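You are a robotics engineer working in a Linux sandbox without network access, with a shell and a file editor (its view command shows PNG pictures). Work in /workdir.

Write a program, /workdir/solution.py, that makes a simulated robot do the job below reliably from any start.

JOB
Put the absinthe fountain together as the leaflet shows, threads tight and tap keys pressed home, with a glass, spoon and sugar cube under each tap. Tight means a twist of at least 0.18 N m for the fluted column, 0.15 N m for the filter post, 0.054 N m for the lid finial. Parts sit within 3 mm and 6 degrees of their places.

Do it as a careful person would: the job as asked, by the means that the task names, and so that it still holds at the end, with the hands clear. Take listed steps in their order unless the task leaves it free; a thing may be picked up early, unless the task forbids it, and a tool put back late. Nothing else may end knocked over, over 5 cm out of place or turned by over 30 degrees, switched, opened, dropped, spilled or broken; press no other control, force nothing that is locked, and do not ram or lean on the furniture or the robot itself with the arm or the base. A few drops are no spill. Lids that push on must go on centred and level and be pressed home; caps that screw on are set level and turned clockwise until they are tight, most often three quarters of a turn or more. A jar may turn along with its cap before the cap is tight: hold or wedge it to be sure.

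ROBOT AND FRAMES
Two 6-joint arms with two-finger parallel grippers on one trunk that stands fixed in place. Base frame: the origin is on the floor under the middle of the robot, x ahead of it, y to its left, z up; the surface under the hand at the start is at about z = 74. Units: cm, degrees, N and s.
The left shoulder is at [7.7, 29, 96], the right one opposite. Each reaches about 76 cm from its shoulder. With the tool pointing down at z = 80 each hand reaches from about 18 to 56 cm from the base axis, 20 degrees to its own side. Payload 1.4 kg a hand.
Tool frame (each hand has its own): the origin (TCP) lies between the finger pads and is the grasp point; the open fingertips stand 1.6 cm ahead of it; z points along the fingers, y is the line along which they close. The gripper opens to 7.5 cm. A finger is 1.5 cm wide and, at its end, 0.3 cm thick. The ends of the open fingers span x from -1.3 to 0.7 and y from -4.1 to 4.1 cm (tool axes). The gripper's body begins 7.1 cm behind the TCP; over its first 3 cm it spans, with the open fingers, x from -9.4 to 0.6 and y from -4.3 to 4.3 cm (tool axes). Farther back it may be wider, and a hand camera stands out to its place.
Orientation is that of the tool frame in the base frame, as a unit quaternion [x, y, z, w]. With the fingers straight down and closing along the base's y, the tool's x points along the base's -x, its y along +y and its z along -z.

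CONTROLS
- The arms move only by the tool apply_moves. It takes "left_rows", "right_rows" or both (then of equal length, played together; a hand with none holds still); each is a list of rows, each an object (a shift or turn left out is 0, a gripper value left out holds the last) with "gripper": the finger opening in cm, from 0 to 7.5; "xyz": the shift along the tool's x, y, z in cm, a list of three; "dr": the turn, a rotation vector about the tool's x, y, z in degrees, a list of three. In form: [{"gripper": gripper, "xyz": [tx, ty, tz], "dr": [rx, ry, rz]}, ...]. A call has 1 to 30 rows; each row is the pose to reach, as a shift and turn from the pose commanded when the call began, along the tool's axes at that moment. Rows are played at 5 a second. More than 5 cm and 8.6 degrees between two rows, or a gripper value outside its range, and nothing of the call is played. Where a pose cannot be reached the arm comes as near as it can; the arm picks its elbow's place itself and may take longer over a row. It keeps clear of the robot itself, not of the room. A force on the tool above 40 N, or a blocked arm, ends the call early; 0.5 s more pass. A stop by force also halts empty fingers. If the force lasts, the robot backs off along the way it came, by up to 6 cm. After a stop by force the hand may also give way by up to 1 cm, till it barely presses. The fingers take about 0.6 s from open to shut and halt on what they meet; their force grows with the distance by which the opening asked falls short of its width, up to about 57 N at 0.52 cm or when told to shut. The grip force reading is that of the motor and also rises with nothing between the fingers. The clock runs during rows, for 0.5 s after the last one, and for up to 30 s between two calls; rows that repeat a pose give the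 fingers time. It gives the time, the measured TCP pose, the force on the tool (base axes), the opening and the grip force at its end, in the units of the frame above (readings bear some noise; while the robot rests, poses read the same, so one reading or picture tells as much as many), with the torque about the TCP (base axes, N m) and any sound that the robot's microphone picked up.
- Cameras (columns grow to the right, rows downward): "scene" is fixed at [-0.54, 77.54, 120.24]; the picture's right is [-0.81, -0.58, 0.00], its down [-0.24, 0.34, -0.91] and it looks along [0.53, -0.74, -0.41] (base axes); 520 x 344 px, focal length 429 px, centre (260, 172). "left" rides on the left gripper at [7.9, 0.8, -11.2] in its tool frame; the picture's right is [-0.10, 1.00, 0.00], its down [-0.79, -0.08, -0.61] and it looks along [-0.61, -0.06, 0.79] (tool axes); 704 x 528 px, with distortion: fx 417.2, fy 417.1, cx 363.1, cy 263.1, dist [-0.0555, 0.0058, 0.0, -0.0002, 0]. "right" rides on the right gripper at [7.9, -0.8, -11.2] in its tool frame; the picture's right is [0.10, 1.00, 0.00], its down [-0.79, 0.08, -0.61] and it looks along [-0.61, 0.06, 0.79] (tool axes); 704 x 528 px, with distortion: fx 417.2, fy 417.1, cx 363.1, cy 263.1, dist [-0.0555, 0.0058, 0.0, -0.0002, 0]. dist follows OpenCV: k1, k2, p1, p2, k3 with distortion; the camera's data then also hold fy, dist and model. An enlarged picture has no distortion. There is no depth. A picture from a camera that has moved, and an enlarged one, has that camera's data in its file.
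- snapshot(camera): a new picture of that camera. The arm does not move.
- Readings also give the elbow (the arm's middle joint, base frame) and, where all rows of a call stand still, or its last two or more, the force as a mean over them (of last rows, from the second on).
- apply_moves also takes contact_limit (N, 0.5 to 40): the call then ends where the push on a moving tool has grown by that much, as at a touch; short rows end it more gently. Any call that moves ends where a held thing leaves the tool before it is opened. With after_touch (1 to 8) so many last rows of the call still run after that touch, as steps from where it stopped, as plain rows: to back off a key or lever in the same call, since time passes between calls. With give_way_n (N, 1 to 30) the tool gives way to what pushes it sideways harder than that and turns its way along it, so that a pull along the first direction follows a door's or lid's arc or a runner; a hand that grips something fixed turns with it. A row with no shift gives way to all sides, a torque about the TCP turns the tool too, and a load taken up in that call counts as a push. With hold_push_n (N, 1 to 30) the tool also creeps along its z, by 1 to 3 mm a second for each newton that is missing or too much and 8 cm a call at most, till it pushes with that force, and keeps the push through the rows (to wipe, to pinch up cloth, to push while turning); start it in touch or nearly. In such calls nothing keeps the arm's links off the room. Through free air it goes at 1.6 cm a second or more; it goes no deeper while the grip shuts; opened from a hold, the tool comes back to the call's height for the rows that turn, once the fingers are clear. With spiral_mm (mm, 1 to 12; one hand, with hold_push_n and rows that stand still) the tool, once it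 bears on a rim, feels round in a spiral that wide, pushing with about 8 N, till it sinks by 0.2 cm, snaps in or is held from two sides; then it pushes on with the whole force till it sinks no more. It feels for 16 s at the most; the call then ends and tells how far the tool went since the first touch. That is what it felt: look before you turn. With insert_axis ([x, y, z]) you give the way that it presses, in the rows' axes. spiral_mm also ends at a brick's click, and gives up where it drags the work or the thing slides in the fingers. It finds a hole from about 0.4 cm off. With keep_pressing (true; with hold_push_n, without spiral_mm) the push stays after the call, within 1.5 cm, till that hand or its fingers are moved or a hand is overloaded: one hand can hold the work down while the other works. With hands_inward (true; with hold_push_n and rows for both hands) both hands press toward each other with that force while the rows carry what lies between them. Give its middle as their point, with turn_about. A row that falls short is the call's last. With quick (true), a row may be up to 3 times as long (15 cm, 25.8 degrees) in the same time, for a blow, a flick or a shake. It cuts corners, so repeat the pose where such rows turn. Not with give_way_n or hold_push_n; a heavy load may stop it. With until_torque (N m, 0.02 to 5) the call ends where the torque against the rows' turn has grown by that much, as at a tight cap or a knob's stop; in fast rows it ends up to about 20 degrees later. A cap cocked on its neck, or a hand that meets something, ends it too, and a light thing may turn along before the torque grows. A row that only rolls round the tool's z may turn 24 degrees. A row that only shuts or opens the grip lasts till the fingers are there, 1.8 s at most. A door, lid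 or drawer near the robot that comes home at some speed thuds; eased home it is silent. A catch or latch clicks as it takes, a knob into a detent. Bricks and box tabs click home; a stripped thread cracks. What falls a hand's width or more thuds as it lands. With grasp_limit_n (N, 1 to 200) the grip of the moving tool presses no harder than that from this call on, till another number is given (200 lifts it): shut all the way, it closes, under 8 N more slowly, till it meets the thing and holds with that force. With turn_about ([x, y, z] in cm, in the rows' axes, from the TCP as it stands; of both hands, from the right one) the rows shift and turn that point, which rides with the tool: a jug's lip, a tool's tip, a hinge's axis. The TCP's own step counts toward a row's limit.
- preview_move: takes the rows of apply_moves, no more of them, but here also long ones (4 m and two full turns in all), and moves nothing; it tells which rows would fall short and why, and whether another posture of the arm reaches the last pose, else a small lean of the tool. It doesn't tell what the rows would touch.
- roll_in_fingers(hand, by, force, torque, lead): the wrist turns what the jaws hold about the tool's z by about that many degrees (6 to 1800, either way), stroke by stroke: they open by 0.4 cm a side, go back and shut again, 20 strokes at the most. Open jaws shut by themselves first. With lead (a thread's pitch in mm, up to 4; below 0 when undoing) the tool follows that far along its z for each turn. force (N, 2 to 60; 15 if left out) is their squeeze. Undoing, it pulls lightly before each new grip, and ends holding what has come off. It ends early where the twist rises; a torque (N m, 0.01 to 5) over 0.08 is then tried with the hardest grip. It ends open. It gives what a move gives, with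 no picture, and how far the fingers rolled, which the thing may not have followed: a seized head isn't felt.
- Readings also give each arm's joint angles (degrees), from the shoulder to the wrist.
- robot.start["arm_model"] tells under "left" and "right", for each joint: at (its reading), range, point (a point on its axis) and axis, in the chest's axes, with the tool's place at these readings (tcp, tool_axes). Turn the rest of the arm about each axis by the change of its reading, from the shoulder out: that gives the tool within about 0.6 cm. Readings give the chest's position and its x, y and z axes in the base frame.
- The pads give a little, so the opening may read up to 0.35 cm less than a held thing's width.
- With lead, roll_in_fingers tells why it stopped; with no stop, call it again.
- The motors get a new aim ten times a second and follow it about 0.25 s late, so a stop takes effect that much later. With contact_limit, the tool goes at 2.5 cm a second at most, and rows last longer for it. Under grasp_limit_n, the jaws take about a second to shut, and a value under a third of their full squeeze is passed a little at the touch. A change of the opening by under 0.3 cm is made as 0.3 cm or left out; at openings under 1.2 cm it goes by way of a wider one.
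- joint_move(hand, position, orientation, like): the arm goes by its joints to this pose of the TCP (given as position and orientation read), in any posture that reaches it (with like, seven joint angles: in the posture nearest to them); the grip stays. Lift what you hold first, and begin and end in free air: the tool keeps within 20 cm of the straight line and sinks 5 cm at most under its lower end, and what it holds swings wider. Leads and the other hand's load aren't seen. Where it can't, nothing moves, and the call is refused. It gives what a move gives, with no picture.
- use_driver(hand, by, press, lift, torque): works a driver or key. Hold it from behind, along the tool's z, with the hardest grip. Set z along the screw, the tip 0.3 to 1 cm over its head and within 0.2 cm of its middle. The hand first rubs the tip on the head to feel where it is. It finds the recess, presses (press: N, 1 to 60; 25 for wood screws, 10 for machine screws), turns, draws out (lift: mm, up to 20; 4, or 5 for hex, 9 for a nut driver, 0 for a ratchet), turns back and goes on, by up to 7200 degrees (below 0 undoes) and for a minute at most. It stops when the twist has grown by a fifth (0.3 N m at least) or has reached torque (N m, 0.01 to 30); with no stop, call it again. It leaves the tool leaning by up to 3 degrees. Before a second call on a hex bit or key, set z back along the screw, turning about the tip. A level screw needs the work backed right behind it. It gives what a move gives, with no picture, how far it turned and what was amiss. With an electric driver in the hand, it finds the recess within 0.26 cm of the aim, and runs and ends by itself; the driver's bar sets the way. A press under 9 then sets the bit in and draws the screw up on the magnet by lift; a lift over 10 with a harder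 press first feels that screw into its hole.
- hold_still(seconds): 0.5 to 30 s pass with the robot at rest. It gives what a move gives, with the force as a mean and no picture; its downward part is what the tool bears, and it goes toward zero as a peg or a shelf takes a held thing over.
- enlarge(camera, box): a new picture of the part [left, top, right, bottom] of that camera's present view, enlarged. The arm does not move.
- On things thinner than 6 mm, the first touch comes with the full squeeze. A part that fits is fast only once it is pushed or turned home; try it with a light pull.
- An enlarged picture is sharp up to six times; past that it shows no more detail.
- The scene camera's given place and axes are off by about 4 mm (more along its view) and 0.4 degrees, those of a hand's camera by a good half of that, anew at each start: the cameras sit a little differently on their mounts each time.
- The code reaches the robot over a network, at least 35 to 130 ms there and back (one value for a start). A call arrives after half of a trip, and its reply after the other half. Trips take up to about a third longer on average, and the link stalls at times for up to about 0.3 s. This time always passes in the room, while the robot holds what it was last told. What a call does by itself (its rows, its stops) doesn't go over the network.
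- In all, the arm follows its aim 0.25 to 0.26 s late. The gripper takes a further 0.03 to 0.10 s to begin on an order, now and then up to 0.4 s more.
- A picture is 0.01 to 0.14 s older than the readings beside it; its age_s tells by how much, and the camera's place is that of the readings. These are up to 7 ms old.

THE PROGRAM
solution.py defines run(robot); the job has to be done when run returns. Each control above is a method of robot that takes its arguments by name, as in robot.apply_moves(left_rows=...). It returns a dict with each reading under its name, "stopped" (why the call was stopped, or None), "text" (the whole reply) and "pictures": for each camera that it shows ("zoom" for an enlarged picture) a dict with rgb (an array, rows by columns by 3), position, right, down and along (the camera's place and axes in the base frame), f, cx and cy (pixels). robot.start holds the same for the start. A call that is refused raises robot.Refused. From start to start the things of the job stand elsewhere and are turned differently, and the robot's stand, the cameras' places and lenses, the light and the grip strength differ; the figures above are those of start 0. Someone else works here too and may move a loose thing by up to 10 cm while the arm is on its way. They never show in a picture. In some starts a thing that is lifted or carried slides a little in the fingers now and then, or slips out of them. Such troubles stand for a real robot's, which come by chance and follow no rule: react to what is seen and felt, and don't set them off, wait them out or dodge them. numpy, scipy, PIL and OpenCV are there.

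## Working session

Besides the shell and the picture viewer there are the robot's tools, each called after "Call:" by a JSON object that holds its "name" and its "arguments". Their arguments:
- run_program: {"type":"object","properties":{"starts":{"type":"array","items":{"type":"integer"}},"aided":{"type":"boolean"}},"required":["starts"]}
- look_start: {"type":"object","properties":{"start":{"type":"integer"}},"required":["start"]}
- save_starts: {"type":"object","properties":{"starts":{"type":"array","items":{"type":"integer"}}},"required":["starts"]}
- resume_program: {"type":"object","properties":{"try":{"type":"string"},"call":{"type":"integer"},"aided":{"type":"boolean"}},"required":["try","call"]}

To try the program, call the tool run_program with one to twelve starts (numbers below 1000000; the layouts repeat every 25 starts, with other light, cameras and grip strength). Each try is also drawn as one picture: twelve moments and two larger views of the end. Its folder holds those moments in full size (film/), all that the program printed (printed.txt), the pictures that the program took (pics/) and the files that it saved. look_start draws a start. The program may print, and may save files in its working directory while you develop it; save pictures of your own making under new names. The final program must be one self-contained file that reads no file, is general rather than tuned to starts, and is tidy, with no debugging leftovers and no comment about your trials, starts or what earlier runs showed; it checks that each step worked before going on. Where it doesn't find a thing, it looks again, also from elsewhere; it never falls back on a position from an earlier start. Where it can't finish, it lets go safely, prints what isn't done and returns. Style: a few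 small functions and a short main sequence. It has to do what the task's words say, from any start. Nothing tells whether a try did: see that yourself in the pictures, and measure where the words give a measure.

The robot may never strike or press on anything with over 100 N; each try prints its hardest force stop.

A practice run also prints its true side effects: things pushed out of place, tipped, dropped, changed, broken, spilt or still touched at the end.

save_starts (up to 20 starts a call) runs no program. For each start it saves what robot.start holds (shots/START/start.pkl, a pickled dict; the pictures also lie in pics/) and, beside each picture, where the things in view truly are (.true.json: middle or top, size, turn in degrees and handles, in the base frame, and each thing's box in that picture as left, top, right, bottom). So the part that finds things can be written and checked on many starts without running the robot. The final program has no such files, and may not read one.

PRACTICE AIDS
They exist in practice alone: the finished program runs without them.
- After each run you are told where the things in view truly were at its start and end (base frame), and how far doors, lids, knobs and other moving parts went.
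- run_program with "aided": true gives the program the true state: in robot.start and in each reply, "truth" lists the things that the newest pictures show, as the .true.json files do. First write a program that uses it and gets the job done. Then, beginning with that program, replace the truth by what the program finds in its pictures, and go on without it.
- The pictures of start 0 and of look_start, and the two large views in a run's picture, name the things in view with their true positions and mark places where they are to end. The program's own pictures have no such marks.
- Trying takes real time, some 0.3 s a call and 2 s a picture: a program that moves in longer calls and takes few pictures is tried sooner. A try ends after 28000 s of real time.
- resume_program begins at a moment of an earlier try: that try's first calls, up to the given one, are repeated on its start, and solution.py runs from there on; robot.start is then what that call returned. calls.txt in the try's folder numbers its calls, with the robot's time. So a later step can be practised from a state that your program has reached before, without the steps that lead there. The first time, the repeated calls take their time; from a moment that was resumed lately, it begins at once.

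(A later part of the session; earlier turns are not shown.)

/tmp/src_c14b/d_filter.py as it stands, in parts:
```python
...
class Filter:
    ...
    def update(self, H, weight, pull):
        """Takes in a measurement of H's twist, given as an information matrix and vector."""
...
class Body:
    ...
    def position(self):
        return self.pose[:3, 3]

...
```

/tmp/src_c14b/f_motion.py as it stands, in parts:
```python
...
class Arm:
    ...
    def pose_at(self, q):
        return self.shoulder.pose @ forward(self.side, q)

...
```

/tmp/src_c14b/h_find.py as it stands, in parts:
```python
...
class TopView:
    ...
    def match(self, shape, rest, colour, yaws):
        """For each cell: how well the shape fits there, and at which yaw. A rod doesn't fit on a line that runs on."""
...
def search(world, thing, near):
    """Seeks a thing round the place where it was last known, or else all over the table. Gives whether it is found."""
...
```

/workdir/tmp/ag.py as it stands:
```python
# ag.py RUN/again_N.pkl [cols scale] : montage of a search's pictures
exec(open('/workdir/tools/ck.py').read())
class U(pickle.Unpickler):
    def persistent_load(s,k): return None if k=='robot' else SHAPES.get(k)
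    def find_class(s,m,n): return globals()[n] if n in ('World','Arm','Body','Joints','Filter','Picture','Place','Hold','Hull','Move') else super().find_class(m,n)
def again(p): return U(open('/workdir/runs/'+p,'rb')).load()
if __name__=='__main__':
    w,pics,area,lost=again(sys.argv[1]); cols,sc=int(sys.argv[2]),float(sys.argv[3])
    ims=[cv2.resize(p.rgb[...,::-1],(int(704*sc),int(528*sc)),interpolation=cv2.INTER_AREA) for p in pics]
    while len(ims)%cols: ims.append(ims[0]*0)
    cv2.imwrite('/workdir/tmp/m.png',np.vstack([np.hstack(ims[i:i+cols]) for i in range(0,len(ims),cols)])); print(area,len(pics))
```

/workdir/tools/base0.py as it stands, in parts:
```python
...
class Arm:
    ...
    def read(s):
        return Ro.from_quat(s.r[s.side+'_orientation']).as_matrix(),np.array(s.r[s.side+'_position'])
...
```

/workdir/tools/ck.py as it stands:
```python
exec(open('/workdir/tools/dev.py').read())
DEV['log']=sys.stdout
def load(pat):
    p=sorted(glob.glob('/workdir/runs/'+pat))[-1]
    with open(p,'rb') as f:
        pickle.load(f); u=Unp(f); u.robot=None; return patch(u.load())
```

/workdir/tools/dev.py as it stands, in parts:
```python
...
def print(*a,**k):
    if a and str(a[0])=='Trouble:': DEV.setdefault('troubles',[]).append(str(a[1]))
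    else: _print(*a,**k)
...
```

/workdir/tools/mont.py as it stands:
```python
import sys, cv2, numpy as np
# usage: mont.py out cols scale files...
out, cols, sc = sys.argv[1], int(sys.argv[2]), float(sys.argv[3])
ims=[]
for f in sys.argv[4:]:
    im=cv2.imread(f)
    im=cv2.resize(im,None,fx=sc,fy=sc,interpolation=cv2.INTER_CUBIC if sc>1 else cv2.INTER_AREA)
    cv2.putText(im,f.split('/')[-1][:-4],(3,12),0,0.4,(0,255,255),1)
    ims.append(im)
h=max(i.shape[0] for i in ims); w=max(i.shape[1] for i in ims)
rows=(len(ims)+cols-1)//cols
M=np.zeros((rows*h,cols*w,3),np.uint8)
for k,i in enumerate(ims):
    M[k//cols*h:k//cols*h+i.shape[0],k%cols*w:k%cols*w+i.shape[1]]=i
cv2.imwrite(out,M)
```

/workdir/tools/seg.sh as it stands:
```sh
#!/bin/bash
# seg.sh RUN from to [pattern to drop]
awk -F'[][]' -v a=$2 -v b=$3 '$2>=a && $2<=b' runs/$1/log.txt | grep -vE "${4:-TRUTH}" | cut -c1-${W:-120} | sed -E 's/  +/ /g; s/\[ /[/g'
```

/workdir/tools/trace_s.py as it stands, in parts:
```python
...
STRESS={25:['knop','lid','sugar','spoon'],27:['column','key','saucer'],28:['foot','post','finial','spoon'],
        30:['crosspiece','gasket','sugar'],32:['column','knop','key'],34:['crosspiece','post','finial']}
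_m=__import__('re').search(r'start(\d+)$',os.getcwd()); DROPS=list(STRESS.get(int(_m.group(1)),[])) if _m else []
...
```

```bash
cd /workdir; export OMP_NUM_THREADS=1; python3 tools/mont.py tmp/m.png 3 0.6 runs/047_start75/ov/0467.jpg runs/047_start75/ov/0474.jpg runs/047_start75/ov/0480.jpg; cp tmp/m.png tmp/m1.png; ls runs/047_start75/again*; python3 tmp/ag.py 047_start75/again_49*.pkl 3 0.6 2>&1 | tail -1 || true; cat > tmp/t.py <<'EOF'
exec(open('/workdir/tools/ck.py').read())
w=load('047_start75/ck_post_463*')
print([(t.kind,t.position.round(1)) for t in w.things if t.kind in('stand','post','rack','rest','plinth')], w.edge)
for l in open('/workdir/runs/047_start75/joints.txt'):
    f=l.split()
    if 472<int(f[0])<478:
        v=np.array(f[3:],float).reshape(-1,6); a=w.arms[0]
        print(f[:3],[a.pose_at(q)[:3,3].round(1) for q in v[[0,2,3]]], a.pose_at(v[3])[:3,2].round(2))
EOF
python3 tmp/t.py | sed 's/array//g'
```

```text
runs/047_start75/again_1092.pkl
runs/047_start75/again_332.pkl
runs/047_start75/again_496.pkl
runs/047_start75/again_70_18.pkl
runs/047_start75/again_70_19.pkl
runs/047_start75/again_70_20.pkl
runs/047_start75/again_742.pkl
FileNotFoundError: [Errno 2] No such file or directory: '/workdir/runs/047_start75/again_49*.pkl'
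[('plinth', ([52.8,  7.8, 74. ])), ('rack', ([35.3, 34.6, 74. ])), ('rest', ([ 36.4, -22.5,  74. ])), ('stand', ([41.2, -0.5, 74. ])), ('post', ([44. , -6.3, 74. ]))] 26.999999999999947
['473', 'left', '4'] [([43.5, -5.7, 82.1]), ([43.5, -5.7, 83.4]), ([43.6, -5.8, 83.2])] [ 0.48 -0.41 -0.77]
['476', 'left', '36'] [([43.6, -5.8, 83.2]), ([ 52.2,   8. , 105.6]), ([38.3, -1.2, 90.7])] [ 0.49 -0.41 -0.77]
['477', 'left', '1'] [([38.3, -1.2, 90.7]), ([38.3, -1.2, 90.7]), ([38.3, -1.2, 90.7])] [ 0.49 -0.41 -0.77]
```

```bash
cd /workdir; export OMP_NUM_THREADS=1; python3 tmp/ag.py 047_start75/again_496.pkl 3 0.6; python3 -c "
import cv2,numpy as np
a,b=cv2.imread('tmp/m1.png'),cv2.imread('tmp/m.png'); w=max(a.shape[1],b.shape[1]); cv2.imwrite('tmp/m.png',np.vstack([np.pad(x,((0,0),(0,w-x.shape[1]),(0,0))) for x in (a,b)]))"
```

```text
[[ 21.8  -18.62]
 [ 55.79  15.36]] 5
```

View /workdir/tmp/m.png

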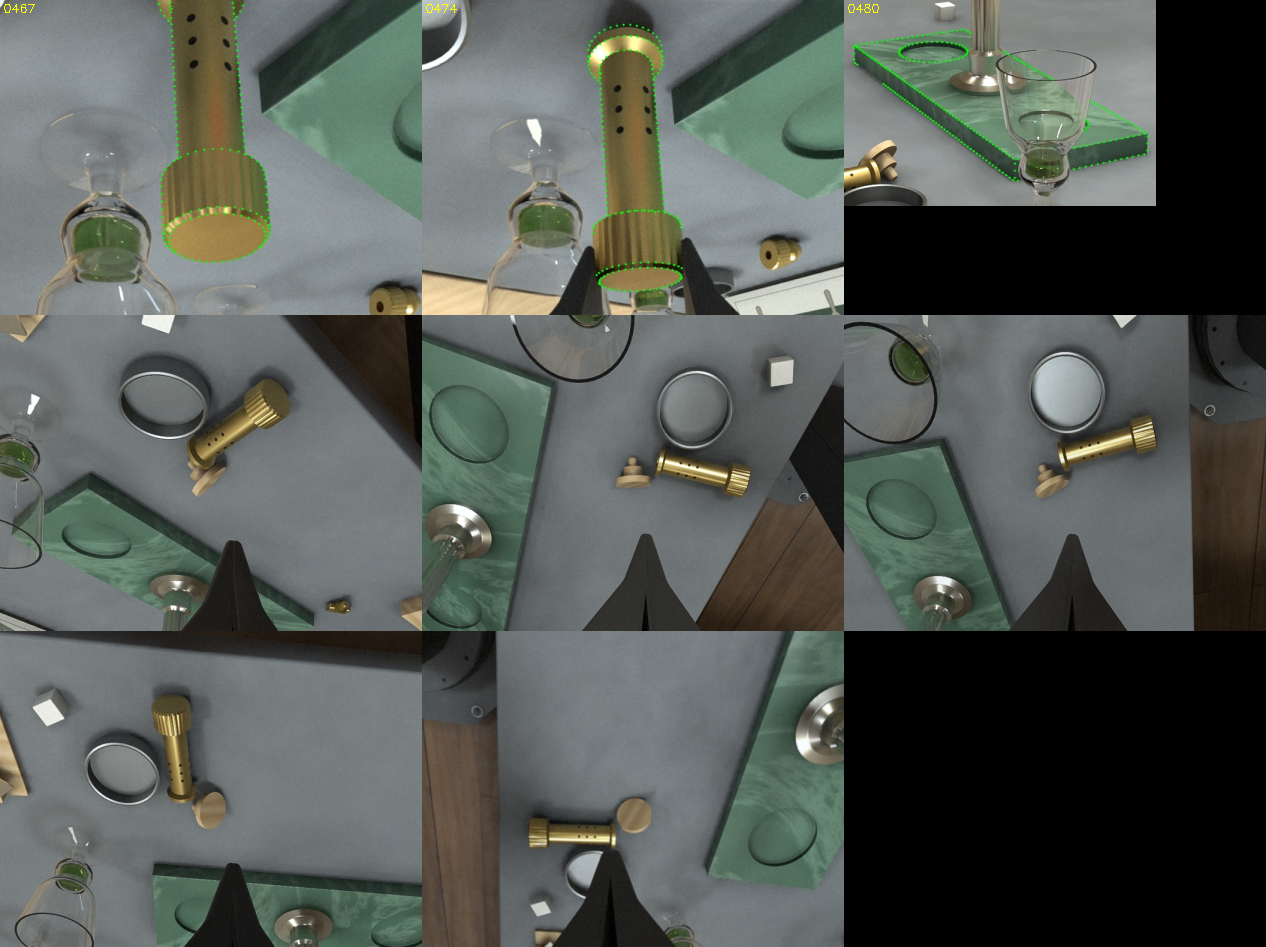

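```bash
cd /workdir; for x in "75 853 892" "89 674 714" "91 711 746" "92 748 792"; do set -- $x; echo "== $1: before: $(python3 - <<EOF
import re,ast
y={}
for l in open('runs/047_start$1/log.txt'):
    m=re.match(r'\[(\d+)\] YAW (.*)',l)
    if m and int(m.group(1))<$2: y.update(ast.literal_eval(m.group(2)))
print(y)
EOF
)"; W=100 tools/seg.sh 047_start$1 $2 $3 "TRUTH" | grep -E "YAW" | tr '\n' ' '; echo; done; for s in 78 79 84 86 90 93 94; do echo "== $s"; grep -E "YAW.*crossp|carry post off|off post|carry finial off|off finial" runs/047_start$s/log.txt | sed -E "s/YAW //; s/ off \[.*//; s/'crosspiece'/X/; s/off (post|finial).*/\1 DONE/" | tr '\n' ' ' | cut -c1-600; echo; done
```

```text
== 75: before: {'plinth': -90.0, 'column': -143.0, 'crosspiece': 93.0, 'lid': 46.0}
[873] YAW {'crosspiece': 92.0, 'lid': 45.0, 'column': -144.0} [877] YAW {'crosspiece': 91.0} [881] YAW {'crosspiece': 90.0, 'lid': 44.0, 'column': -145.0} 
== 89: before: {'plinth': -95.0, 'column': -112.0, 'crosspiece': -91.0, 'lid': -82.0}
[687] YAW {'crosspiece': -92.0, 'column': -113.0} [691] YAW {'lid': -83.0} [695] YAW {'crosspiece': -93.0, 'lid': -84.0, 'column': -114.0} [699] YAW {'crosspiece': -94.0, 'lid': -85.0, 'column': -115.0} [703] YAW {'crosspiece': -95.0} 
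== 91: before: {'plinth': -90.0, 'column': 152.0, 'crosspiece': 93.0, 'lid': -14.0}
[727] YAW {'column': 151.0} [731] YAW {'crosspiece': 91.0, 'lid': -16.0, 'column': 150.0} [735] YAW {'crosspiece': 90.0, 'lid': -17.0, 'column': 149.0} 
== 92: before: {'plinth': -90.0, 'column': -111.0, 'crosspiece': -88.0, 'lid': -118.0}
[761] YAW {'lid': -117.0} [765] YAW {'lid': -118.0} [773] YAW {'crosspiece': -89.0} [786] YAW {'crosspiece': -90.0} 
== 78
[240] {X: -81.0} [246] {X: -82.0} [249] {X: -81.0} [371] carry post [402] carry post [491] {X: -82.0, 'post': -149.0} [493] {X: -81.0, 'post': -162.0} [494] {X: -82.0, 'post': -173.0} [506] post DONE [568] carry finial [625] {X: -83.0, 'lid': 164.0, 'column': -98.0} [637] finial DONE [806] {X: -82.0} [807] {X: -81.0, 'lid': 164.0, 'post': -175.0} [809] {X: -82.0} 

== 79
[280] {X: 93.0} [389] carry post [417] carry post [507] post DONE [649] carry finial [709] {X: 92.0, 'lid': -34.0} [720] finial DONE [749] {X: 91.0} [750] {X: 92.0} 

== 84
[261] {X: 91.0} [265] {X: 92.0} [441] carry post [483] carry post [597] {X: 89.0, 'column': -140.0} [609] post DONE [677] carry finial [746] finial DONE 

== 86
[94] carry post [336] {X: -92.0} [341] {X: -91.0} [354] {X: -92.0} [355] {X: -91.0} [356] {X: -92.0} [488] carry post [586] {X: -91.0} [618] {X: -92.0} [621] {X: -93.0, 'column': -136.0} [627] {X: -96.0, 'column': -138.0} [633] post DONE [703] carry finial [775] finial DONE [844] {X: -97.0} [846] {X: -96.0} [868] {X: -97.0} [894] {X: -96.0} [895] {X: -97.0} [912] {X: -96.0} 

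== 90
[294] {X: -86.0} [298] {X: -87.0} [299] {X: -86.0} [301] {X: -87.0} [302] {X: -86.0} [308] {X: -87.0} [405] carry post [427] carry post [471] carry post [552] {X: -88.0, 'post': -173.0} [564] post DONE [675] carry finial [734] finial DONE [759] {X: -89.0} [831] {X: -88.0, 'post': -175.0} [832] {X: -87.0, 'lid': -121.0, 'column': -135.0, 'post': -174.0} [863] {X: -86.0, 'post': -173.0} [865] {X: -87.0, 'post': -174.0} 

== 93
[326] {X: -87.0} [453] carry post [498] carry post [591] {X: -88.0} [603] post DONE [711] carry finial [775] finial DONE [858] {X: -89.0, 'column': -141.0} [955] {X: -88.0} 

== 94
[239] {X: -95.0} [240] {X: -87.0} [248] {X: -88.0} [251] {X: -87.0} [354] carry post [383] carry post [463] {X: -89.0, 'post': -134.0} [475] post DONE [579] carry finial [643] finial DONE 
```

```bash
cd /workdir; W=150 tools/seg.sh 047_start84 749 900 "TRUTH|YAW|travel|plinth|CHECK" | grep -vE "slide .* F" | head -70
```

```text
[749] see scene column 0.60/0.48 n=50 shift [0.02 -0. -0. ] turn 0.0
[749] see right column 0.00/0.00 n=0 shift [0. 0. 0.] turn 0.0
[749] see scene crosspiece 0.49/0.46 n=346 shift [0. 0.01 0.01] turn 2.7
[749] see right crosspiece 0.59/0.54 n=51 shift [0.03 -0.01 -0. ] turn 0.1
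[749] see scene crosspiece 0.50/0.46 n=346 shift [0.01 0.01 0.13] turn 2.7
[749] see right crosspiece 0.59/0.54 n=49 shift [0.04 0. 0.02] turn 0.1
[749] see right crosspiece 0.56/0.52 n=50 shift [0.03 -0.01 0.01] turn 2.9
[749] see scene crosspiece 0.49/0.45 n=346 shift [-0.01 0. 0.02] turn 0.2
[749] skew -0.79
[749] square_up True
[749] next_move key left grab pitch 60 merit -4.1 to [35.25 6.72 75.01]
[754] see left key 0.77/0.78 n=130 shift [0.07 -0.03 -0.12] turn 0.5
[754] see right key 0.62/0.57 n=75 shift [0.07 0.09 0.04] turn 0.1
[756] see left key 0.77/0.77 n=127 shift [-0.02 0.05 0.02] turn 0.2
[758] grip left (0, 8) -> 0.00 41.4N
[759] grip left (0,) -> 0.00 41.2N
[759] carry FAILED missed the key
[759] MISHAP missed the key ['attempt', 'mount', 'mount', 'carry', 'pick', 'pick']
[761] grip left (4.4,) -> 4.45 0.0N
[778] seek key [65.76 29.86 75.01] 0.56 5
[780] see left key 0.72/0.69 n=149 shift [0.02 -0.12 0.01] turn 0.1
[782] see left key 0.70/0.68 n=157 shift [-0.08 0.11 0.01] turn 0.1
[782] is_there key True [65.64 30.02 75.04]
[782] find_again key at [65.64 30.02 75.04] lean 103
[782] next_move key left grab pitch 60 merit -3.5 to [35.25 0.72 75.01]
[785] see left key 0.74/0.76 n=133 shift [-0.01 -0.04 0.01] turn 0.2
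[788] see left key 0.74/0.73 n=125 shift [-0.01 -0.02 -0.02] turn 0.1
[791] grip left (0, 8) -> 0.00 0.0N
[792] grip left (0,) -> 0.00 0.0N
[792] carry FAILED missed the key
[792] MISHAP missed the key ['attempt', 'mount', 'mount', 'carry', 'pick', 'pick']
[794] grip left (4.4,) -> 4.40 0.0N
[811] seek key [66.13 29.79 75.01] 0.55 5
[813] see left key 0.73/0.72 n=158 shift [-0.03 -0.04 -0.01] turn 0.1
[815] see left key 0.65/0.63 n=163 shift [-0. 0.03 -0.04] turn 0.2
[815] is_there key True [65.86 29.78 74.99]
[815] find_again key at [65.86 29.78 74.99] lean 103
[815] next_move key left grab pitch 55 merit -2.9 to [34. 7.45 75.01]
[819] see left key 0.76/0.72 n=157 shift [-0.12 0.03 -0.06] turn 0.3
[819] see right key 0.66/0.61 n=101 shift [-0.01 0.09 0.07] turn 0.3
[822] see left key 0.75/0.72 n=155 shift [0.05 0. -0.04] turn 0.1
[826] grip left (0, 8) -> 0.65 44.8N
[827] grip left (0,) -> 0.65 45.0N
[827] carry FAILED missed the key
[827] MISHAP missed the key ['attempt', 'mount', 'mount', 'carry', 'pick', 'pick']
[829] grip left (4.4,) -> 4.45 0.0N
[846] seek key [66.65 28.26 75.01] 0.53 5
[848] see left key 0.65/0.60 n=158 shift [0.01 0.08 -0.02] turn 0.2
[850] see left key 0.63/0.57 n=158 shift [0.03 -0.07 -0.08] turn 0.4
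[850] is_there key True [66.44 28.49 75.03]
[850] find_again key at [66.44 28.49 75.03] lean 103
[850] next_move key left grab pitch 48 merit -1.0 to [34.72 1.25 75.01]
[853] see left key 0.78/0.77 n=146 shift [-0.07 -0.01 -0.11] turn 0.2
[855] see left key 0.79/0.78 n=140 shift [-0. 0.01 -0.02] turn 0.2
[859] grip left (0, 8) -> 0.68 19.6N
[860] grip left (0,) -> 0.68 19.7N
[860] carry FAILED missed the key
[860] MISHAP missed the key ['attempt', 'mount', 'mount', 'carry', 'pick', 'pick']
[862] grip left (4.4,) -> 4.38 0.0N
[879] seek key [67.18 27.45 75.01] 0.53 5
[881] see left key 0.64/0.61 n=162 shift [-0.03 0.04 -0.07] turn 0.4
[883] see left key 0.64/0.60 n=161 shift [0.02 0. -0.04] turn 0.2
[883] is_there key True [67.2 27.49 75.06]
[883] find_again key at [67.2 27.49 75.06] lean 103
[883] next_move key left grab pitch 48 merit -1.8 to [33.28 -6.75 75.01]
[887] see left key 0.75/0.75 n=151 shift [-0.1 -0.01 -0.11] turn 0.1
[887] see right key 0.67/0.61 n=123 shift [-0.03 0.1 -0.04] turn 0.5
[890] see left key 0.76/0.76 n=150 shift [0.03 0.04 -0.02] turn 0.2
[892] grip left (0, 8) -> 2.33 7.6N
[893] grip left (0,) -> 2.35 7.8N
```

```bash
cd /workdir; export OMP_NUM_THREADS=1; W=150 tools/seg.sh 047_start84 749 760 "TRUTH|YAW|plinth|CHECK|see" ; W=150 tools/seg.sh 047_start84 783 792 "TRUTH|YAW|plinth|CHECK|see"; ls runs/047_start84/ov | grep jpg | awk '$1>"0752" && $1<"0896"' | tr '\n' ' '; cd runs/047_start84/ov; python3 /workdir/tools/mont.py /workdir/tmp/m.png 4 0.45 0753.jpg 0754.jpg 0756.jpg 0788.jpg 0822.jpg 0855.jpg 0890.jpg 0887.jpg
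```

```text
[749] skew -0.79
[749] square_up True
[749] next_move key left grab pitch 60 merit -4.1 to [35.25 6.72 75.01]
[750] travel right to [31.39 -4.88 80.02] miss [0.21 -0.05 -0.29] 0.3deg
[752] travel left to [62.18 28.84 79.56] miss [-0.12 0.01 0.03] 0.2deg
[755] slide left miss [0.02 -0.01 -0.08] 0.4deg (1.0,) F[2.3 0.5 -0.1]
[757] slide left miss [-0.03 -0.03 0.22] 0.3deg (1.0,) F[-3.2 0.8 1. ]
[758] grip left (0, 8) -> 0.00 41.4N
[759] grip left (0,) -> 0.00 41.2N
[759] carry FAILED missed the key
[759] MISHAP missed the key ['attempt', 'mount', 'mount', 'carry', 'pick', 'pick']
[783] travel right to [43.63 -15.24 86.02] miss [0.13 -0.2 -0.07] 0.4deg
[784] travel left to [63.09 28.4 79.56] miss [-0.27 0.3 -0.18] 0.4deg
[786] slide left miss [0.23 -0.06 0.27] 0.4deg (1.0,) F[-3.9 0.6 0.9]
[787] slide left miss [-0.13 -0.08 -0.25] 0.2deg (1.0,) F[-15.4 0.7 0.4]
[789] slide left miss [0.29 -0.17 0.19] 0.5deg (1.0,) F[-4.7 0.8 -0.1]
[790] slide left miss [-0.08 -0. -0.18] 0.4deg (1.0,) F[3.3 -0.4 -1.1]
[791] grip left (0, 8) -> 0.00 0.0N
[792] grip left (0,) -> 0.00 0.0N
[792] carry FAILED missed the key
[792] MISHAP missed the key ['attempt', 'mount', 'mount', 'carry', 'pick', 'pick']
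0754.jpg 0756.jpg 0763.jpg 0764.jpg 0780.jpg 0782.jpg 0785.jpg 0788.jpg 0796.jpg 0797.jpg 0813.jpg 0815.jpg 0819.jpg 0822.jpg 0831.jpg 0832.jpg 0848.jpg 0850.jpg 0853.jpg 0855.jpg 0864.jpg 0865.jpg 0881.jpg 0883.jpg 0887.jpg 0890.jpg [ WARN:0@0.007] global loadsave.cpp:275 findDecoder imread_('0753.jpg'): can't open/read file: check file path/integrity
Traceback (most recent call last):
  File "/workdir/tools/mont.py", line 7, in <module>
    im=cv2.resize(im,None,fx=sc,fy=sc,interpolation=cv2.INTER_CUBIC if sc>1 else cv2.INTER_AREA)
cv2.error: OpenCV(4.12.0) /io/opencv/modules/imgproc/src/resize.cpp:4208: error: (-215:Assertion failed) !ssize.empty() in function 'resize'
```

View /workdir/tmp/m.png

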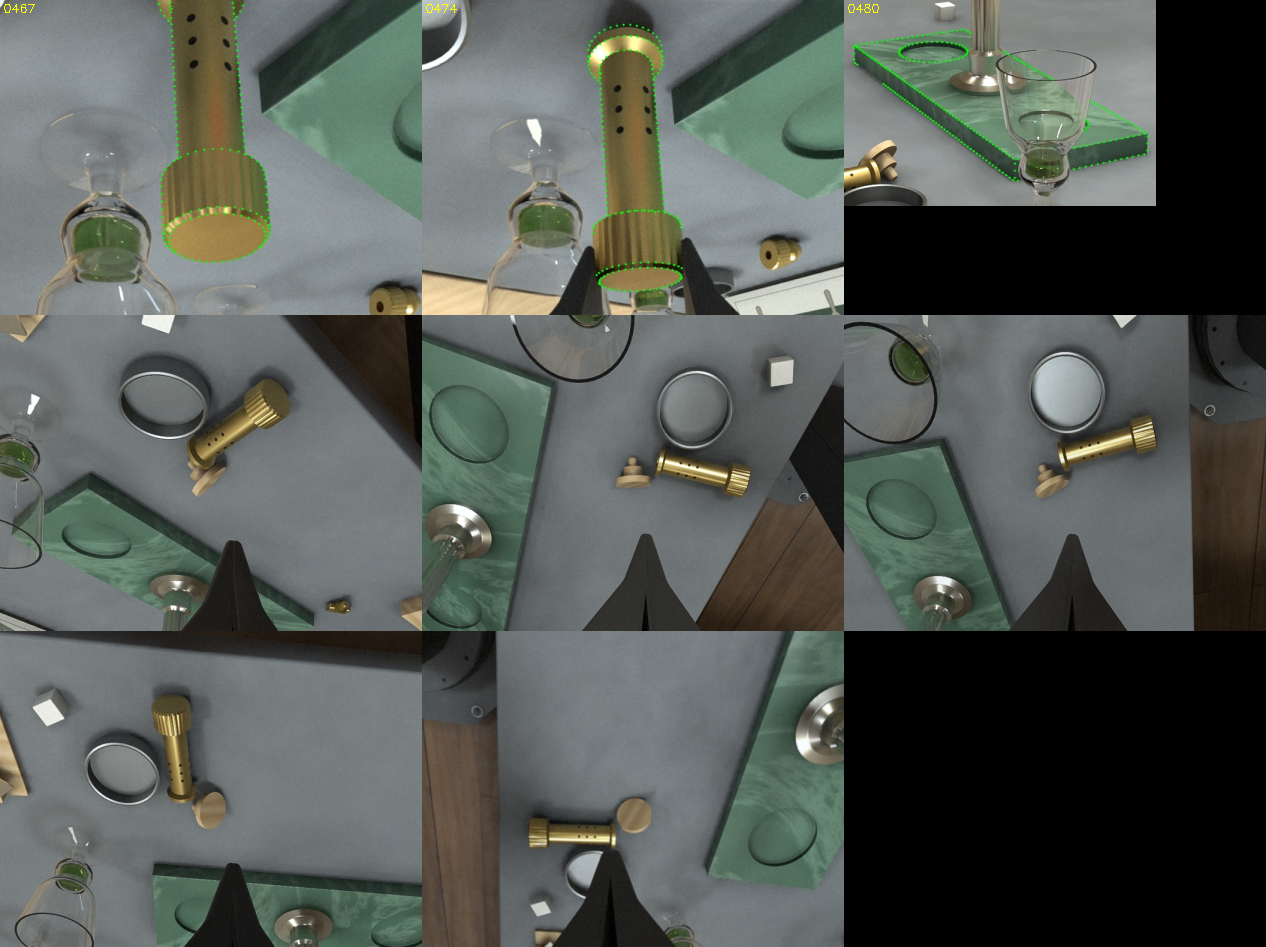

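```bash
cd /workdir; python3 - <<'EOF'
import glob,re
for d in sorted(glob.glob('runs/04[4-7]_start*')):
    try: L=open(d+'/log.txt').read().splitlines()
    except Exception: continue
    last=''
    for i,l in enumerate(L):
        if ' next_move ' in l: last=' '.join(l.split()[2:5])+(' goal' if 'goal' in l else ' stop')
        if 'MISHAP a thing slipped' in l and not any('STRESS' in x for x in L[i-25:i]):
            st=[s for s in('pick','stage','align','thread_on','perch','set_down','stroke') if "'%s'"%s in l]
            row=[re.search(r'row (\d+)',x).group(1) for x in L[i-25:i] if 'left the tool' in x][-1:]
            nxt=[x for x in L[i:] if ' find_again ' in x][:1]
            print(d[5:],l.split()[0],last,st,row,re.sub(r'\s+',' ',nxt[0])[:70] if nxt else None)
EOF
W=150 tools/seg.sh 047_start91 1176 1206 "YAW|travel|plinth|CHECK|TRUTH [^s]|TRUTH sugar" | head -24
```

```text
044_start12 [773] finial right fit goal ['stage'] ['7'] [797] find_again finial at [ 52.89 -19.41 75.43] lean 103
044_start12 [1129] spoon right move stop ['stage'] ['7'] [1151] find_again spoon at [ 35.3 -18.82 75.76] lean 4
044_start19 [223] knop right fit goal ['stage'] ['5'] [249] find_again knop at [52.91 -8.55 73.99] lean 1
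044_start19 [396] post right fit goal ['pick'] ['4'] [527] find_again FAILED can't find the post
045_start14 [519] lid left fit goal ['stage'] ['6'] [544] find_again lid at [37.31 36.57 74.01] lean 0
045_start19 [551] finial right grab stop ['set_down'] ['7'] [578] find_again finial at [ 42.54 -27.27 75.28] lean 103
045_start25 [592] post left fit goal ['stage'] ['6'] [617] find_again post at [41.82 -6.31 75.27] lean 89
045_start25 [812] lid left fit goal ['stage'] ['7'] [834] find_again lid at [57.08 38.04 74.04] lean 0
045_start25 [845] lid left fit goal ['pick'] ['4'] [867] find_again lid at [57.42 38.06 74.04] lean 0
045_start25 [882] lid left fit goal ['stage'] ['5'] [904] find_again lid at [58.19 40.29 74.04] lean 0
045_start27 [1322] spoon right fit stop ['stage'] ['8'] [1450] find_again spoon at [ 48.55 -13.95 74. ] lean 0
046_start51 [873] key left grab stop ['pick'] ['3'] [899] find_again key at [57.15 18.29 74.99] lean 103
046_start51 [1046] saucer right fit goal ['stage'] ['5'] [1069] find_again saucer at [ 51.05 -51.24 74. ] lean 0
046_start53 [349] post left move stop ['set_down'] ['4'] [376] find_again post at [35.66 -7.61 75.22] lean 89
046_start53 [603] finial right fit goal ['stage'] ['5'] [740] find_again FAILED can't find the finial
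046_start55 [690] key left fit goal ['pick'] ['4'] [713] find_again key at [47.97 31.36 75. ] lean 103
046_start59 [420] column left fit goal ['pick'] ['6'] [445] find_again column at [41.96 -8.5 74.06] lean 1
046_start61 [663] lid left fit goal ['pick'] ['4'] [687] find_again lid at [52.14 31.95 74.05] lean 0
047_start75 [476] post left fit goal ['stage'] ['7'] [502] find_again post at [38.13 -4.59 75.21] lean 89
047_start78 [715] key left grab stop ['pick'] ['3'] [739] find_again key at [60.26 8.23 74.97] lean 103
047_start79 [552] finial left grab stop ['pick'] ['3'] [578] find_again finial at [47.45 1.21 75.36] lean 104
047_start90 [1062] spoon right move stop ['stage'] ['5'] [1087] find_again spoon at [ 27.46 -33.12 75.48] lean 1
047_start91 [304] crosspiece left fit goal ['stage'] ['6'] [326] find_again crosspiece at [45.22 37.68 73.97] lean 0
047_start91 [1177] spoon right fit goal ['stage'] ['7'] [1204] find_again spoon at [49.55 -4.54 75.52] lean 0
[1176] TEXT stopped in row 7 (right hand): the held thing left the tool; the commanded pose is now the measured one
[1177] carry FAILED a thing slipped from the fingers
[1177] TRUTH slotted spoon [26.7, -30.9, 75.6] -88.0 0 [75.5, 75.7]
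[1177] TRUTH slotted spoon [48.9, -6.1, 75.7] -137.0 0 [75.6, 75.8]
[1179] grip right (3.2,) -> 3.20 0.0N
[1180] slide right miss [0.03 0.2 -0.08] 0.6deg (0.7,) F[-3.2 0.6 -0.7]
[1198] seek spoon [49.84 -4.15 75.5 ] 0.62 5
[1201] see right spoon 0.67/0.54 n=206 shift [-0. 0.01 -0.06] turn 0.3
[1204] see left spoon 0.63/0.52 n=121 shift [-0. 0.01 -0.01] turn 0.2
[1204] is_there spoon True [49.55 -4.54 75.52]
[1204] find_again spoon at [49.55 -4.54 75.52] lean 0
[1204] next_move FAILED found no way to move the spoon
[1204] TRUTH slotted spoon [26.7, -30.9, 75.6] -88.0 0 [75.5, 75.7]
[1204] TRUTH slotted spoon [48.9, -6.1, 75.7] -137.0 0 [75.6, 75.8]
[1204] MISHAP found no way to move the spoon ['attempt', 'mount', 'mount', 'next_move']
[1206] next_move FAILED found no way to move the spoon
[1206] TRUTH slotted spoon [26.7, -30.9, 75.6] -88.0 0 [75.5, 75.7]
[1206] TRUTH slotted spoon [48.9, -6.1, 75.7] -137.0 0 [75.6, 75.8]
[1206] MISHAP found no way to move the spoon ['attempt', 'mount', 'mount', 'next_move']
```

```bash
cd /workdir; W=140 tools/seg.sh 047_start94 748 812 "TRUTH|YAW|plinth|CHECK|see|lower" | cut -c1-130 | head -34; echo; W=140 tools/seg.sh 047_start75 1066 1104 "YAW|plinth|CHECK|TRUTH [^a]|travel" | head -36
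```

```text
[750] travel left to [33.15 -6.86 79.78] miss [0.77 0.47 -0.11] 1.0deg
[752] slide left miss [-0.03 0.1 -0.02] 0.6deg (1.0,) F[-1.1 2.9 1.4]
[754] slide left miss [0.05 -0.04 -0.02] 0.3deg (1.0,) F[5.2 -8.6 0.8]
[755] grip left (0, 30) -> 2.34 31.1N
[756] grip left (0,) -> 2.34 31.3N
[757] slide left miss [0.04 -0.07 -0.28] 0.3deg (0.5,) F[-2. 3.6 -1.9]
[758] weight key -0.62 in hand off [-0.47 0.07 -1.97 -0. 0.1 -0.04]
[758] detour need 2.0 4
[760] travel left to [42.92 -18.21 95.86] miss [0.72 0.34 -0.24] 1.3deg
[764] slide left miss [0.26 0.03 -0.13] 0.3deg (1.0,) F[0. 2.5 0.9]
[765] slide left miss [0.14 -0.02 -0.16] 0.1deg (1.0,) F[0.4 -2.8 -1.5]
[766] slide left miss [0.06 0.01 -0.15] 0.1deg (1.0,) F[1.3 -3.2 -1. ]
[767] slide left miss [0.07 -0.01 -0.13] 0.2deg (1.0,) F[-0.1 -0.7 -1.1]
[768] slide left miss [0.06 -0.02 0.01] 0.2deg (1.0,) F[1.3 -2.2 -1.1]
[771] slide left miss [-0.01 -0. 0.28] 0.7deg (1.0,) F[0.4 3.1 0.9]
[772] slide left miss [-0.05 -0.03 -0.14] 0.2deg (1.0,) F[-0.1 -1.5 -0.9]
[773] slide left miss [0.01 0.06 -0.17] 0.5deg (1.0,) F[-1.1 0.9 -0.7]
[774] slide left miss [0.01 0.02 -0.04] 0.1deg (1.0,) F[-0.5 2.5 1. ]
[776] align [-0.04 0.05 -0.11 0.02 -0.02 -0.02]
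[777] slide left miss [0. 0.03 0.36] 0.4deg (0.25, 0) F[-4.6 13.4 5. ]
[778] feel_round 0.30 got 0.70 lateral [0.07 0.01]
[779] slide left miss [-0.01 0. 0.17] 0.2deg (0.25, 0) F[0.4 -1.9 0. ]
[780] slide left miss [-0.03 0.04 -0.37] 0.8deg (0.4, 0.7) F[-0.9 5.7 1.8]
[782] grip left (3.2399999999999998,) -> 3.22 0.1N
[782] slide FAILED a place is out of reach
[782] carry FAILED a place is out of reach
[782] MISHAP a place is out of reach ['attempt', 'mount', 'mount', 'carry', 'deliver', 'draw_back', 'glide', 'slide']
[785] travel right to [28.97 -30.61 100.23] miss [0.03 0.07 0.02] 0.4deg
[788] travel left to [40.27 -15.94 93.76] miss [0.61 0.14 -0.22] 1.0deg
[791] slide left miss [0.18 0.14 -0.01] 0.3deg (1.0,) F[-1.8 2.4 0.6]
[792] slide left miss [0.18 0.08 0.06] 0.3deg (1.0,) F[0.8 -0.4 -0.4]
[794] slide left miss [0.12 -0. 0.05] 0.3deg (1.0,) F[-1.8 1.5 1.2]
[795] TEXT heard: snap
[795] grip left (0, 36) -> 4.55 31.1N

[1068] slide right miss [-0.11 0.13 0.14] 0.3deg (1.0,) F[0. -0.7 -0.7]
[1069] slide right miss [-0.28 0.19 0.08] 0.5deg (1.0,) F[0.2 0.6 -1.5]
[1070] slide right miss [-0.03 0.15 0.33] 0.2deg (0.2,) F[-1.7 -3.1 0.8]
[1072] grip right (6.67,) -> 6.67 0.0N
[1073] slide right miss [-0.2 -0.1 -0.48] 0.9deg (0.7,) F[1.8 1.8 -2.2]
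[1075] see right glass 0.12/0.12 n=229 shift [-0.37 0.36 -0.95] turn 0.7
[1075] see left glass 0.18/0.12 n=108 shift [-0.19 0.07 0.24] turn 0.4
[1075] carry FAILED the glass is not where it should be
[1075] TRUTH absinthe glass [40.0, 18.9, 79.3] -135.0 1 [74.0, 84.6]
[1075] TRUTH absinthe glass [47.1, -14.5, 79.2] 103.0 0 [74.0, 84.5]
[1075] MISHAP the glass is not where it should be ['attempt', 'mount', 'mount', 'carry', 'deliver', 'confirm']
[1092] seek glass [38.36 19.56 73.92] 0.45 5
[1094] see left glass 0.53/0.51 n=293 shift [0.05 0.16 0.02] turn 0.3
[1096] see left glass 0.50/0.46 n=294 shift [0.01 0.1 -0.01] turn 0.2
[1096] is_there glass True [38.34 19.47 74. ]
[1096] find_again glass at [38.34 19.47 74. ] lean 0
[1096] next_move saucer right fit pitch 40 merit -0.9 to goal
[1100] see right saucer 0.73/0.66 n=169 shift [0.01 0.04 0.25] turn 0.3
[1100] see left saucer 0.62/0.53 n=154 shift [0. 0.01 0.05] turn 1.0
[1101] slide right miss [-0.2 0.01 -0.3 ] 0.4deg (1.0,) F[-4.3 -1.2 1.6]
[1102] slide right miss [-0.12 0.03 -0.09] 0.2deg (1.0,) F[-3.8 -1.2 1.1]
[1103] see right saucer 0.73/0.66 n=163 shift [-0.01 0. 0.07] turn 0.2
[1104] slide right miss [-0.14 -0.04 -0.13] 0.2deg (1.0,) F[-4.2 -1.1 1.8]
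```

```bash
cd /workdir; grep -nE "next_move saucer|carry saucer|carry glass|carry spoon|carry sugar" runs/047_start79/log.txt | cut -c1-120; a=$(grep -E "next_move saucer" runs/047_start79/log.txt | head -1 | awk -F'[][]' '{print $2}'); W=140 tools/seg.sh 047_start79 $((a+18)) $((a+40)) "TRUTH|YAW|CHECK|travel" | head -40
```

```text
1079:[836] next_move saucer left fit pitch 40 merit -1.4 to goal
1110:[861] carry saucer off [ 2.    0.08  0.   -0.02  0.12  0.08]
1112:[862] next_move saucer right fit pitch 40 merit -1.1 to goal
1153:[893] carry saucer off [ 0.21  0.02 -0.   -0.05  0.08 -0.02]
1212:[928] carry glass off [ 0.05 -0.12  0.   -0.11  0.05  0.13]
1260:[963] carry glass off [-0.   -0.16  0.    0.02  0.01  0.09]
1302:[995] carry spoon off [0.22 0.06 0.43 0.03 0.01 0.02]
1349:[1030] carry spoon off [-0.01 -0.1  -0.24 -0.09  0.06 -0.03]
1404:[1063] carry spoon off [ 0.23  0.09 -0.09 -0.14  0.01 -0.02]
1479:[1103] carry sugar off [ 0.24 -0.38 -0.36 -0.04 -0.08 -0.01]
1526:[1134] carry sugar off [-0.05  0.99  1.03  0.06  0.01 -0.01]
[854] slide left miss [-0.01 -0.03 0.01] 0.2deg (1.0,) F[-0.1 0.6 0.5]
[855] see left plinth 0.63/0.57 n=71 shift [0.01 0.01 0.03] turn 0.1
[855] see left saucer 0.66/0.47 n=144 shift [-0. -0.01 0.03] turn 0.0
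[855] align [-0.06 -0.09 -0.17 -0. -0.04 0.01]
[856] slide left miss [-0.16 -0.07 0.1 ] 0.3deg (0.25, 0) F[-6. 2.6 2.7]
[856] lower to -0.15 () got -0.05 lateral [-0.14 -0.13]
[857] slide left miss [-0.1 0.02 -0.01] 0.5deg (0.4, 0.7) F[-0.6 0.8 3.5]
[857] lower to 0.00 (0.7, 0.4) got -0.01 lateral [-0.11 -0.02]
[859] grip left (6.6000000000000005,) -> 6.60 0.0N
[860] slide left miss [-0.3 -0.05 -0.12] 0.7deg (0.7,) F[0.9 -0.8 -1.8]
[861] see left plinth 0.65/0.53 n=97 shift [0.03 0. 0.03] turn 0.2
[861] see left saucer 0.81/0.80 n=122 shift [-0.1 0.09 0.02] turn 2.1
[861] carry saucer off [2. 0.08 0. -0.02 0.12 0.08]
[862] next_move saucer right fit pitch 40 merit -1.1 to goal
[867] see right saucer 0.73/0.69 n=168 shift [0.07 0.05 0.16] turn 0.3
[867] see left saucer 0.57/0.52 n=154 shift [-0.1 0.09 0.06] turn 0.2
[868] slide right miss [-0.14 0.02 -0.01] 0.6deg (1.0,) F[-1. -0.6 1.5]
[869] see right saucer 0.73/0.67 n=164 shift [-0.07 0. 0. ] turn 0.0
[870] slide right miss [-0.03 0.05 -0.09] 0.5deg (1.0,) F[-0.6 0.1 1.7]
[871] grip right (0, 15) -> 5.74 12.2N
[872] grip right (0,) -> 5.74 11.9N
[873] slide right miss [0.18 -0.15 0.12] 0.5deg (0.5,) F[0.3 0. -1.2]
[874] see right saucer 0.66/0.50 n=148 shift [-0.03 0.01 0.17] turn 0.8
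[874] weight saucer 0.55 in hand off [-0.7 0.28 0.12 -0.01 0.03 0.12]
[874] detour need 1.2 4
```

```bash
cd /workdir; export OMP_NUM_THREADS=1; W=150 tools/seg.sh 047_start75 1054 1069 "YAW|plinth|CHECK|TRUTH" | head -24; ls runs/047_start75/ov | grep jpg | awk '$1>"1058" && $1<"1080"' | tr '\n' ' '; cd runs/047_start75/ov; python3 /workdir/tools/mont.py /workdir/tmp/m.png 3 0.6 $(ls | grep jpg | awk '$1>"1060" && $1<"1077"'); grep -h "in hand off" /workdir/runs/047*/log.txt | grep glass | sed -E 's/.*off//' | awk '{gsub(/[][]/,""); printf "%.0f ", $2}'
```

```text
[1055] travel left to [36.6 29.66 81.72] miss [0.02 -0.3 0.12] 0.3deg
[1056] travel right to [56.83 -22.13 83.13] miss [-0.04 -0.13 -0.05] 0.2deg
[1058] see right glass 0.51/0.47 n=238 shift [0.11 0.05 0. ] turn 0.4
[1058] see left glass 0.49/0.40 n=177 shift [-0.01 0.04 0.06] turn 0.6
[1059] slide right miss [-0.01 0.04 -0.04] 0.2deg (1.0,) F[-2.6 -0.7 1.7]
[1060] see right glass 0.43/0.46 n=247 shift [-0.02 0.01 0.02] turn 0.1
[1061] slide right miss [0.03 -0.01 0.12] 0.0deg (1.0,) F[-2.7 0.3 0.4]
[1062] grip right (0, 18) -> 5.82 15.8N
[1063] grip right (0,) -> 5.82 15.9N
[1064] slide right miss [0.04 0.01 0.01] 0.2deg (0.5,) F[1.2 -0.7 -2.7]
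[1065] see right glass 0.53/0.55 n=246 shift [-0.01 0.04 0.05] turn 0.4
[1065] see right glass 0.53/0.54 n=246 shift [-0.01 0.04 0.05] turn 0.4
[1065] see right glass 0.53/0.54 n=249 shift [-0. 0.04 0.04] turn 0.3
[1065] weight glass 1.65 in hand off [0.45 0.19 0.1 -0.01 0.04 0.09]
[1065] detour need 2.0 4
[1067] travel right to [39.7 19.6 83.19] miss [0.36 -0.13 0.23] 0.4deg
[1068] slide right miss [-0.11 0.13 0.14] 0.3deg (1.0,) F[0. -0.7 -0.7]
[1069] slide right miss [-0.28 0.19 0.08] 0.5deg (1.0,) F[0.2 0.6 -1.5]
1058.jpg 1060.jpg 1065.jpg 1075.jpg 1076.jpg 1077.jpg 1078.jpg 0 0 -0 -0 -1 -1 0 0 -0 -1 0 0 -0 -0 -0 0 -1 0 -1 -0 -0 -1 0 -0 -1 -0 1 -1 
```

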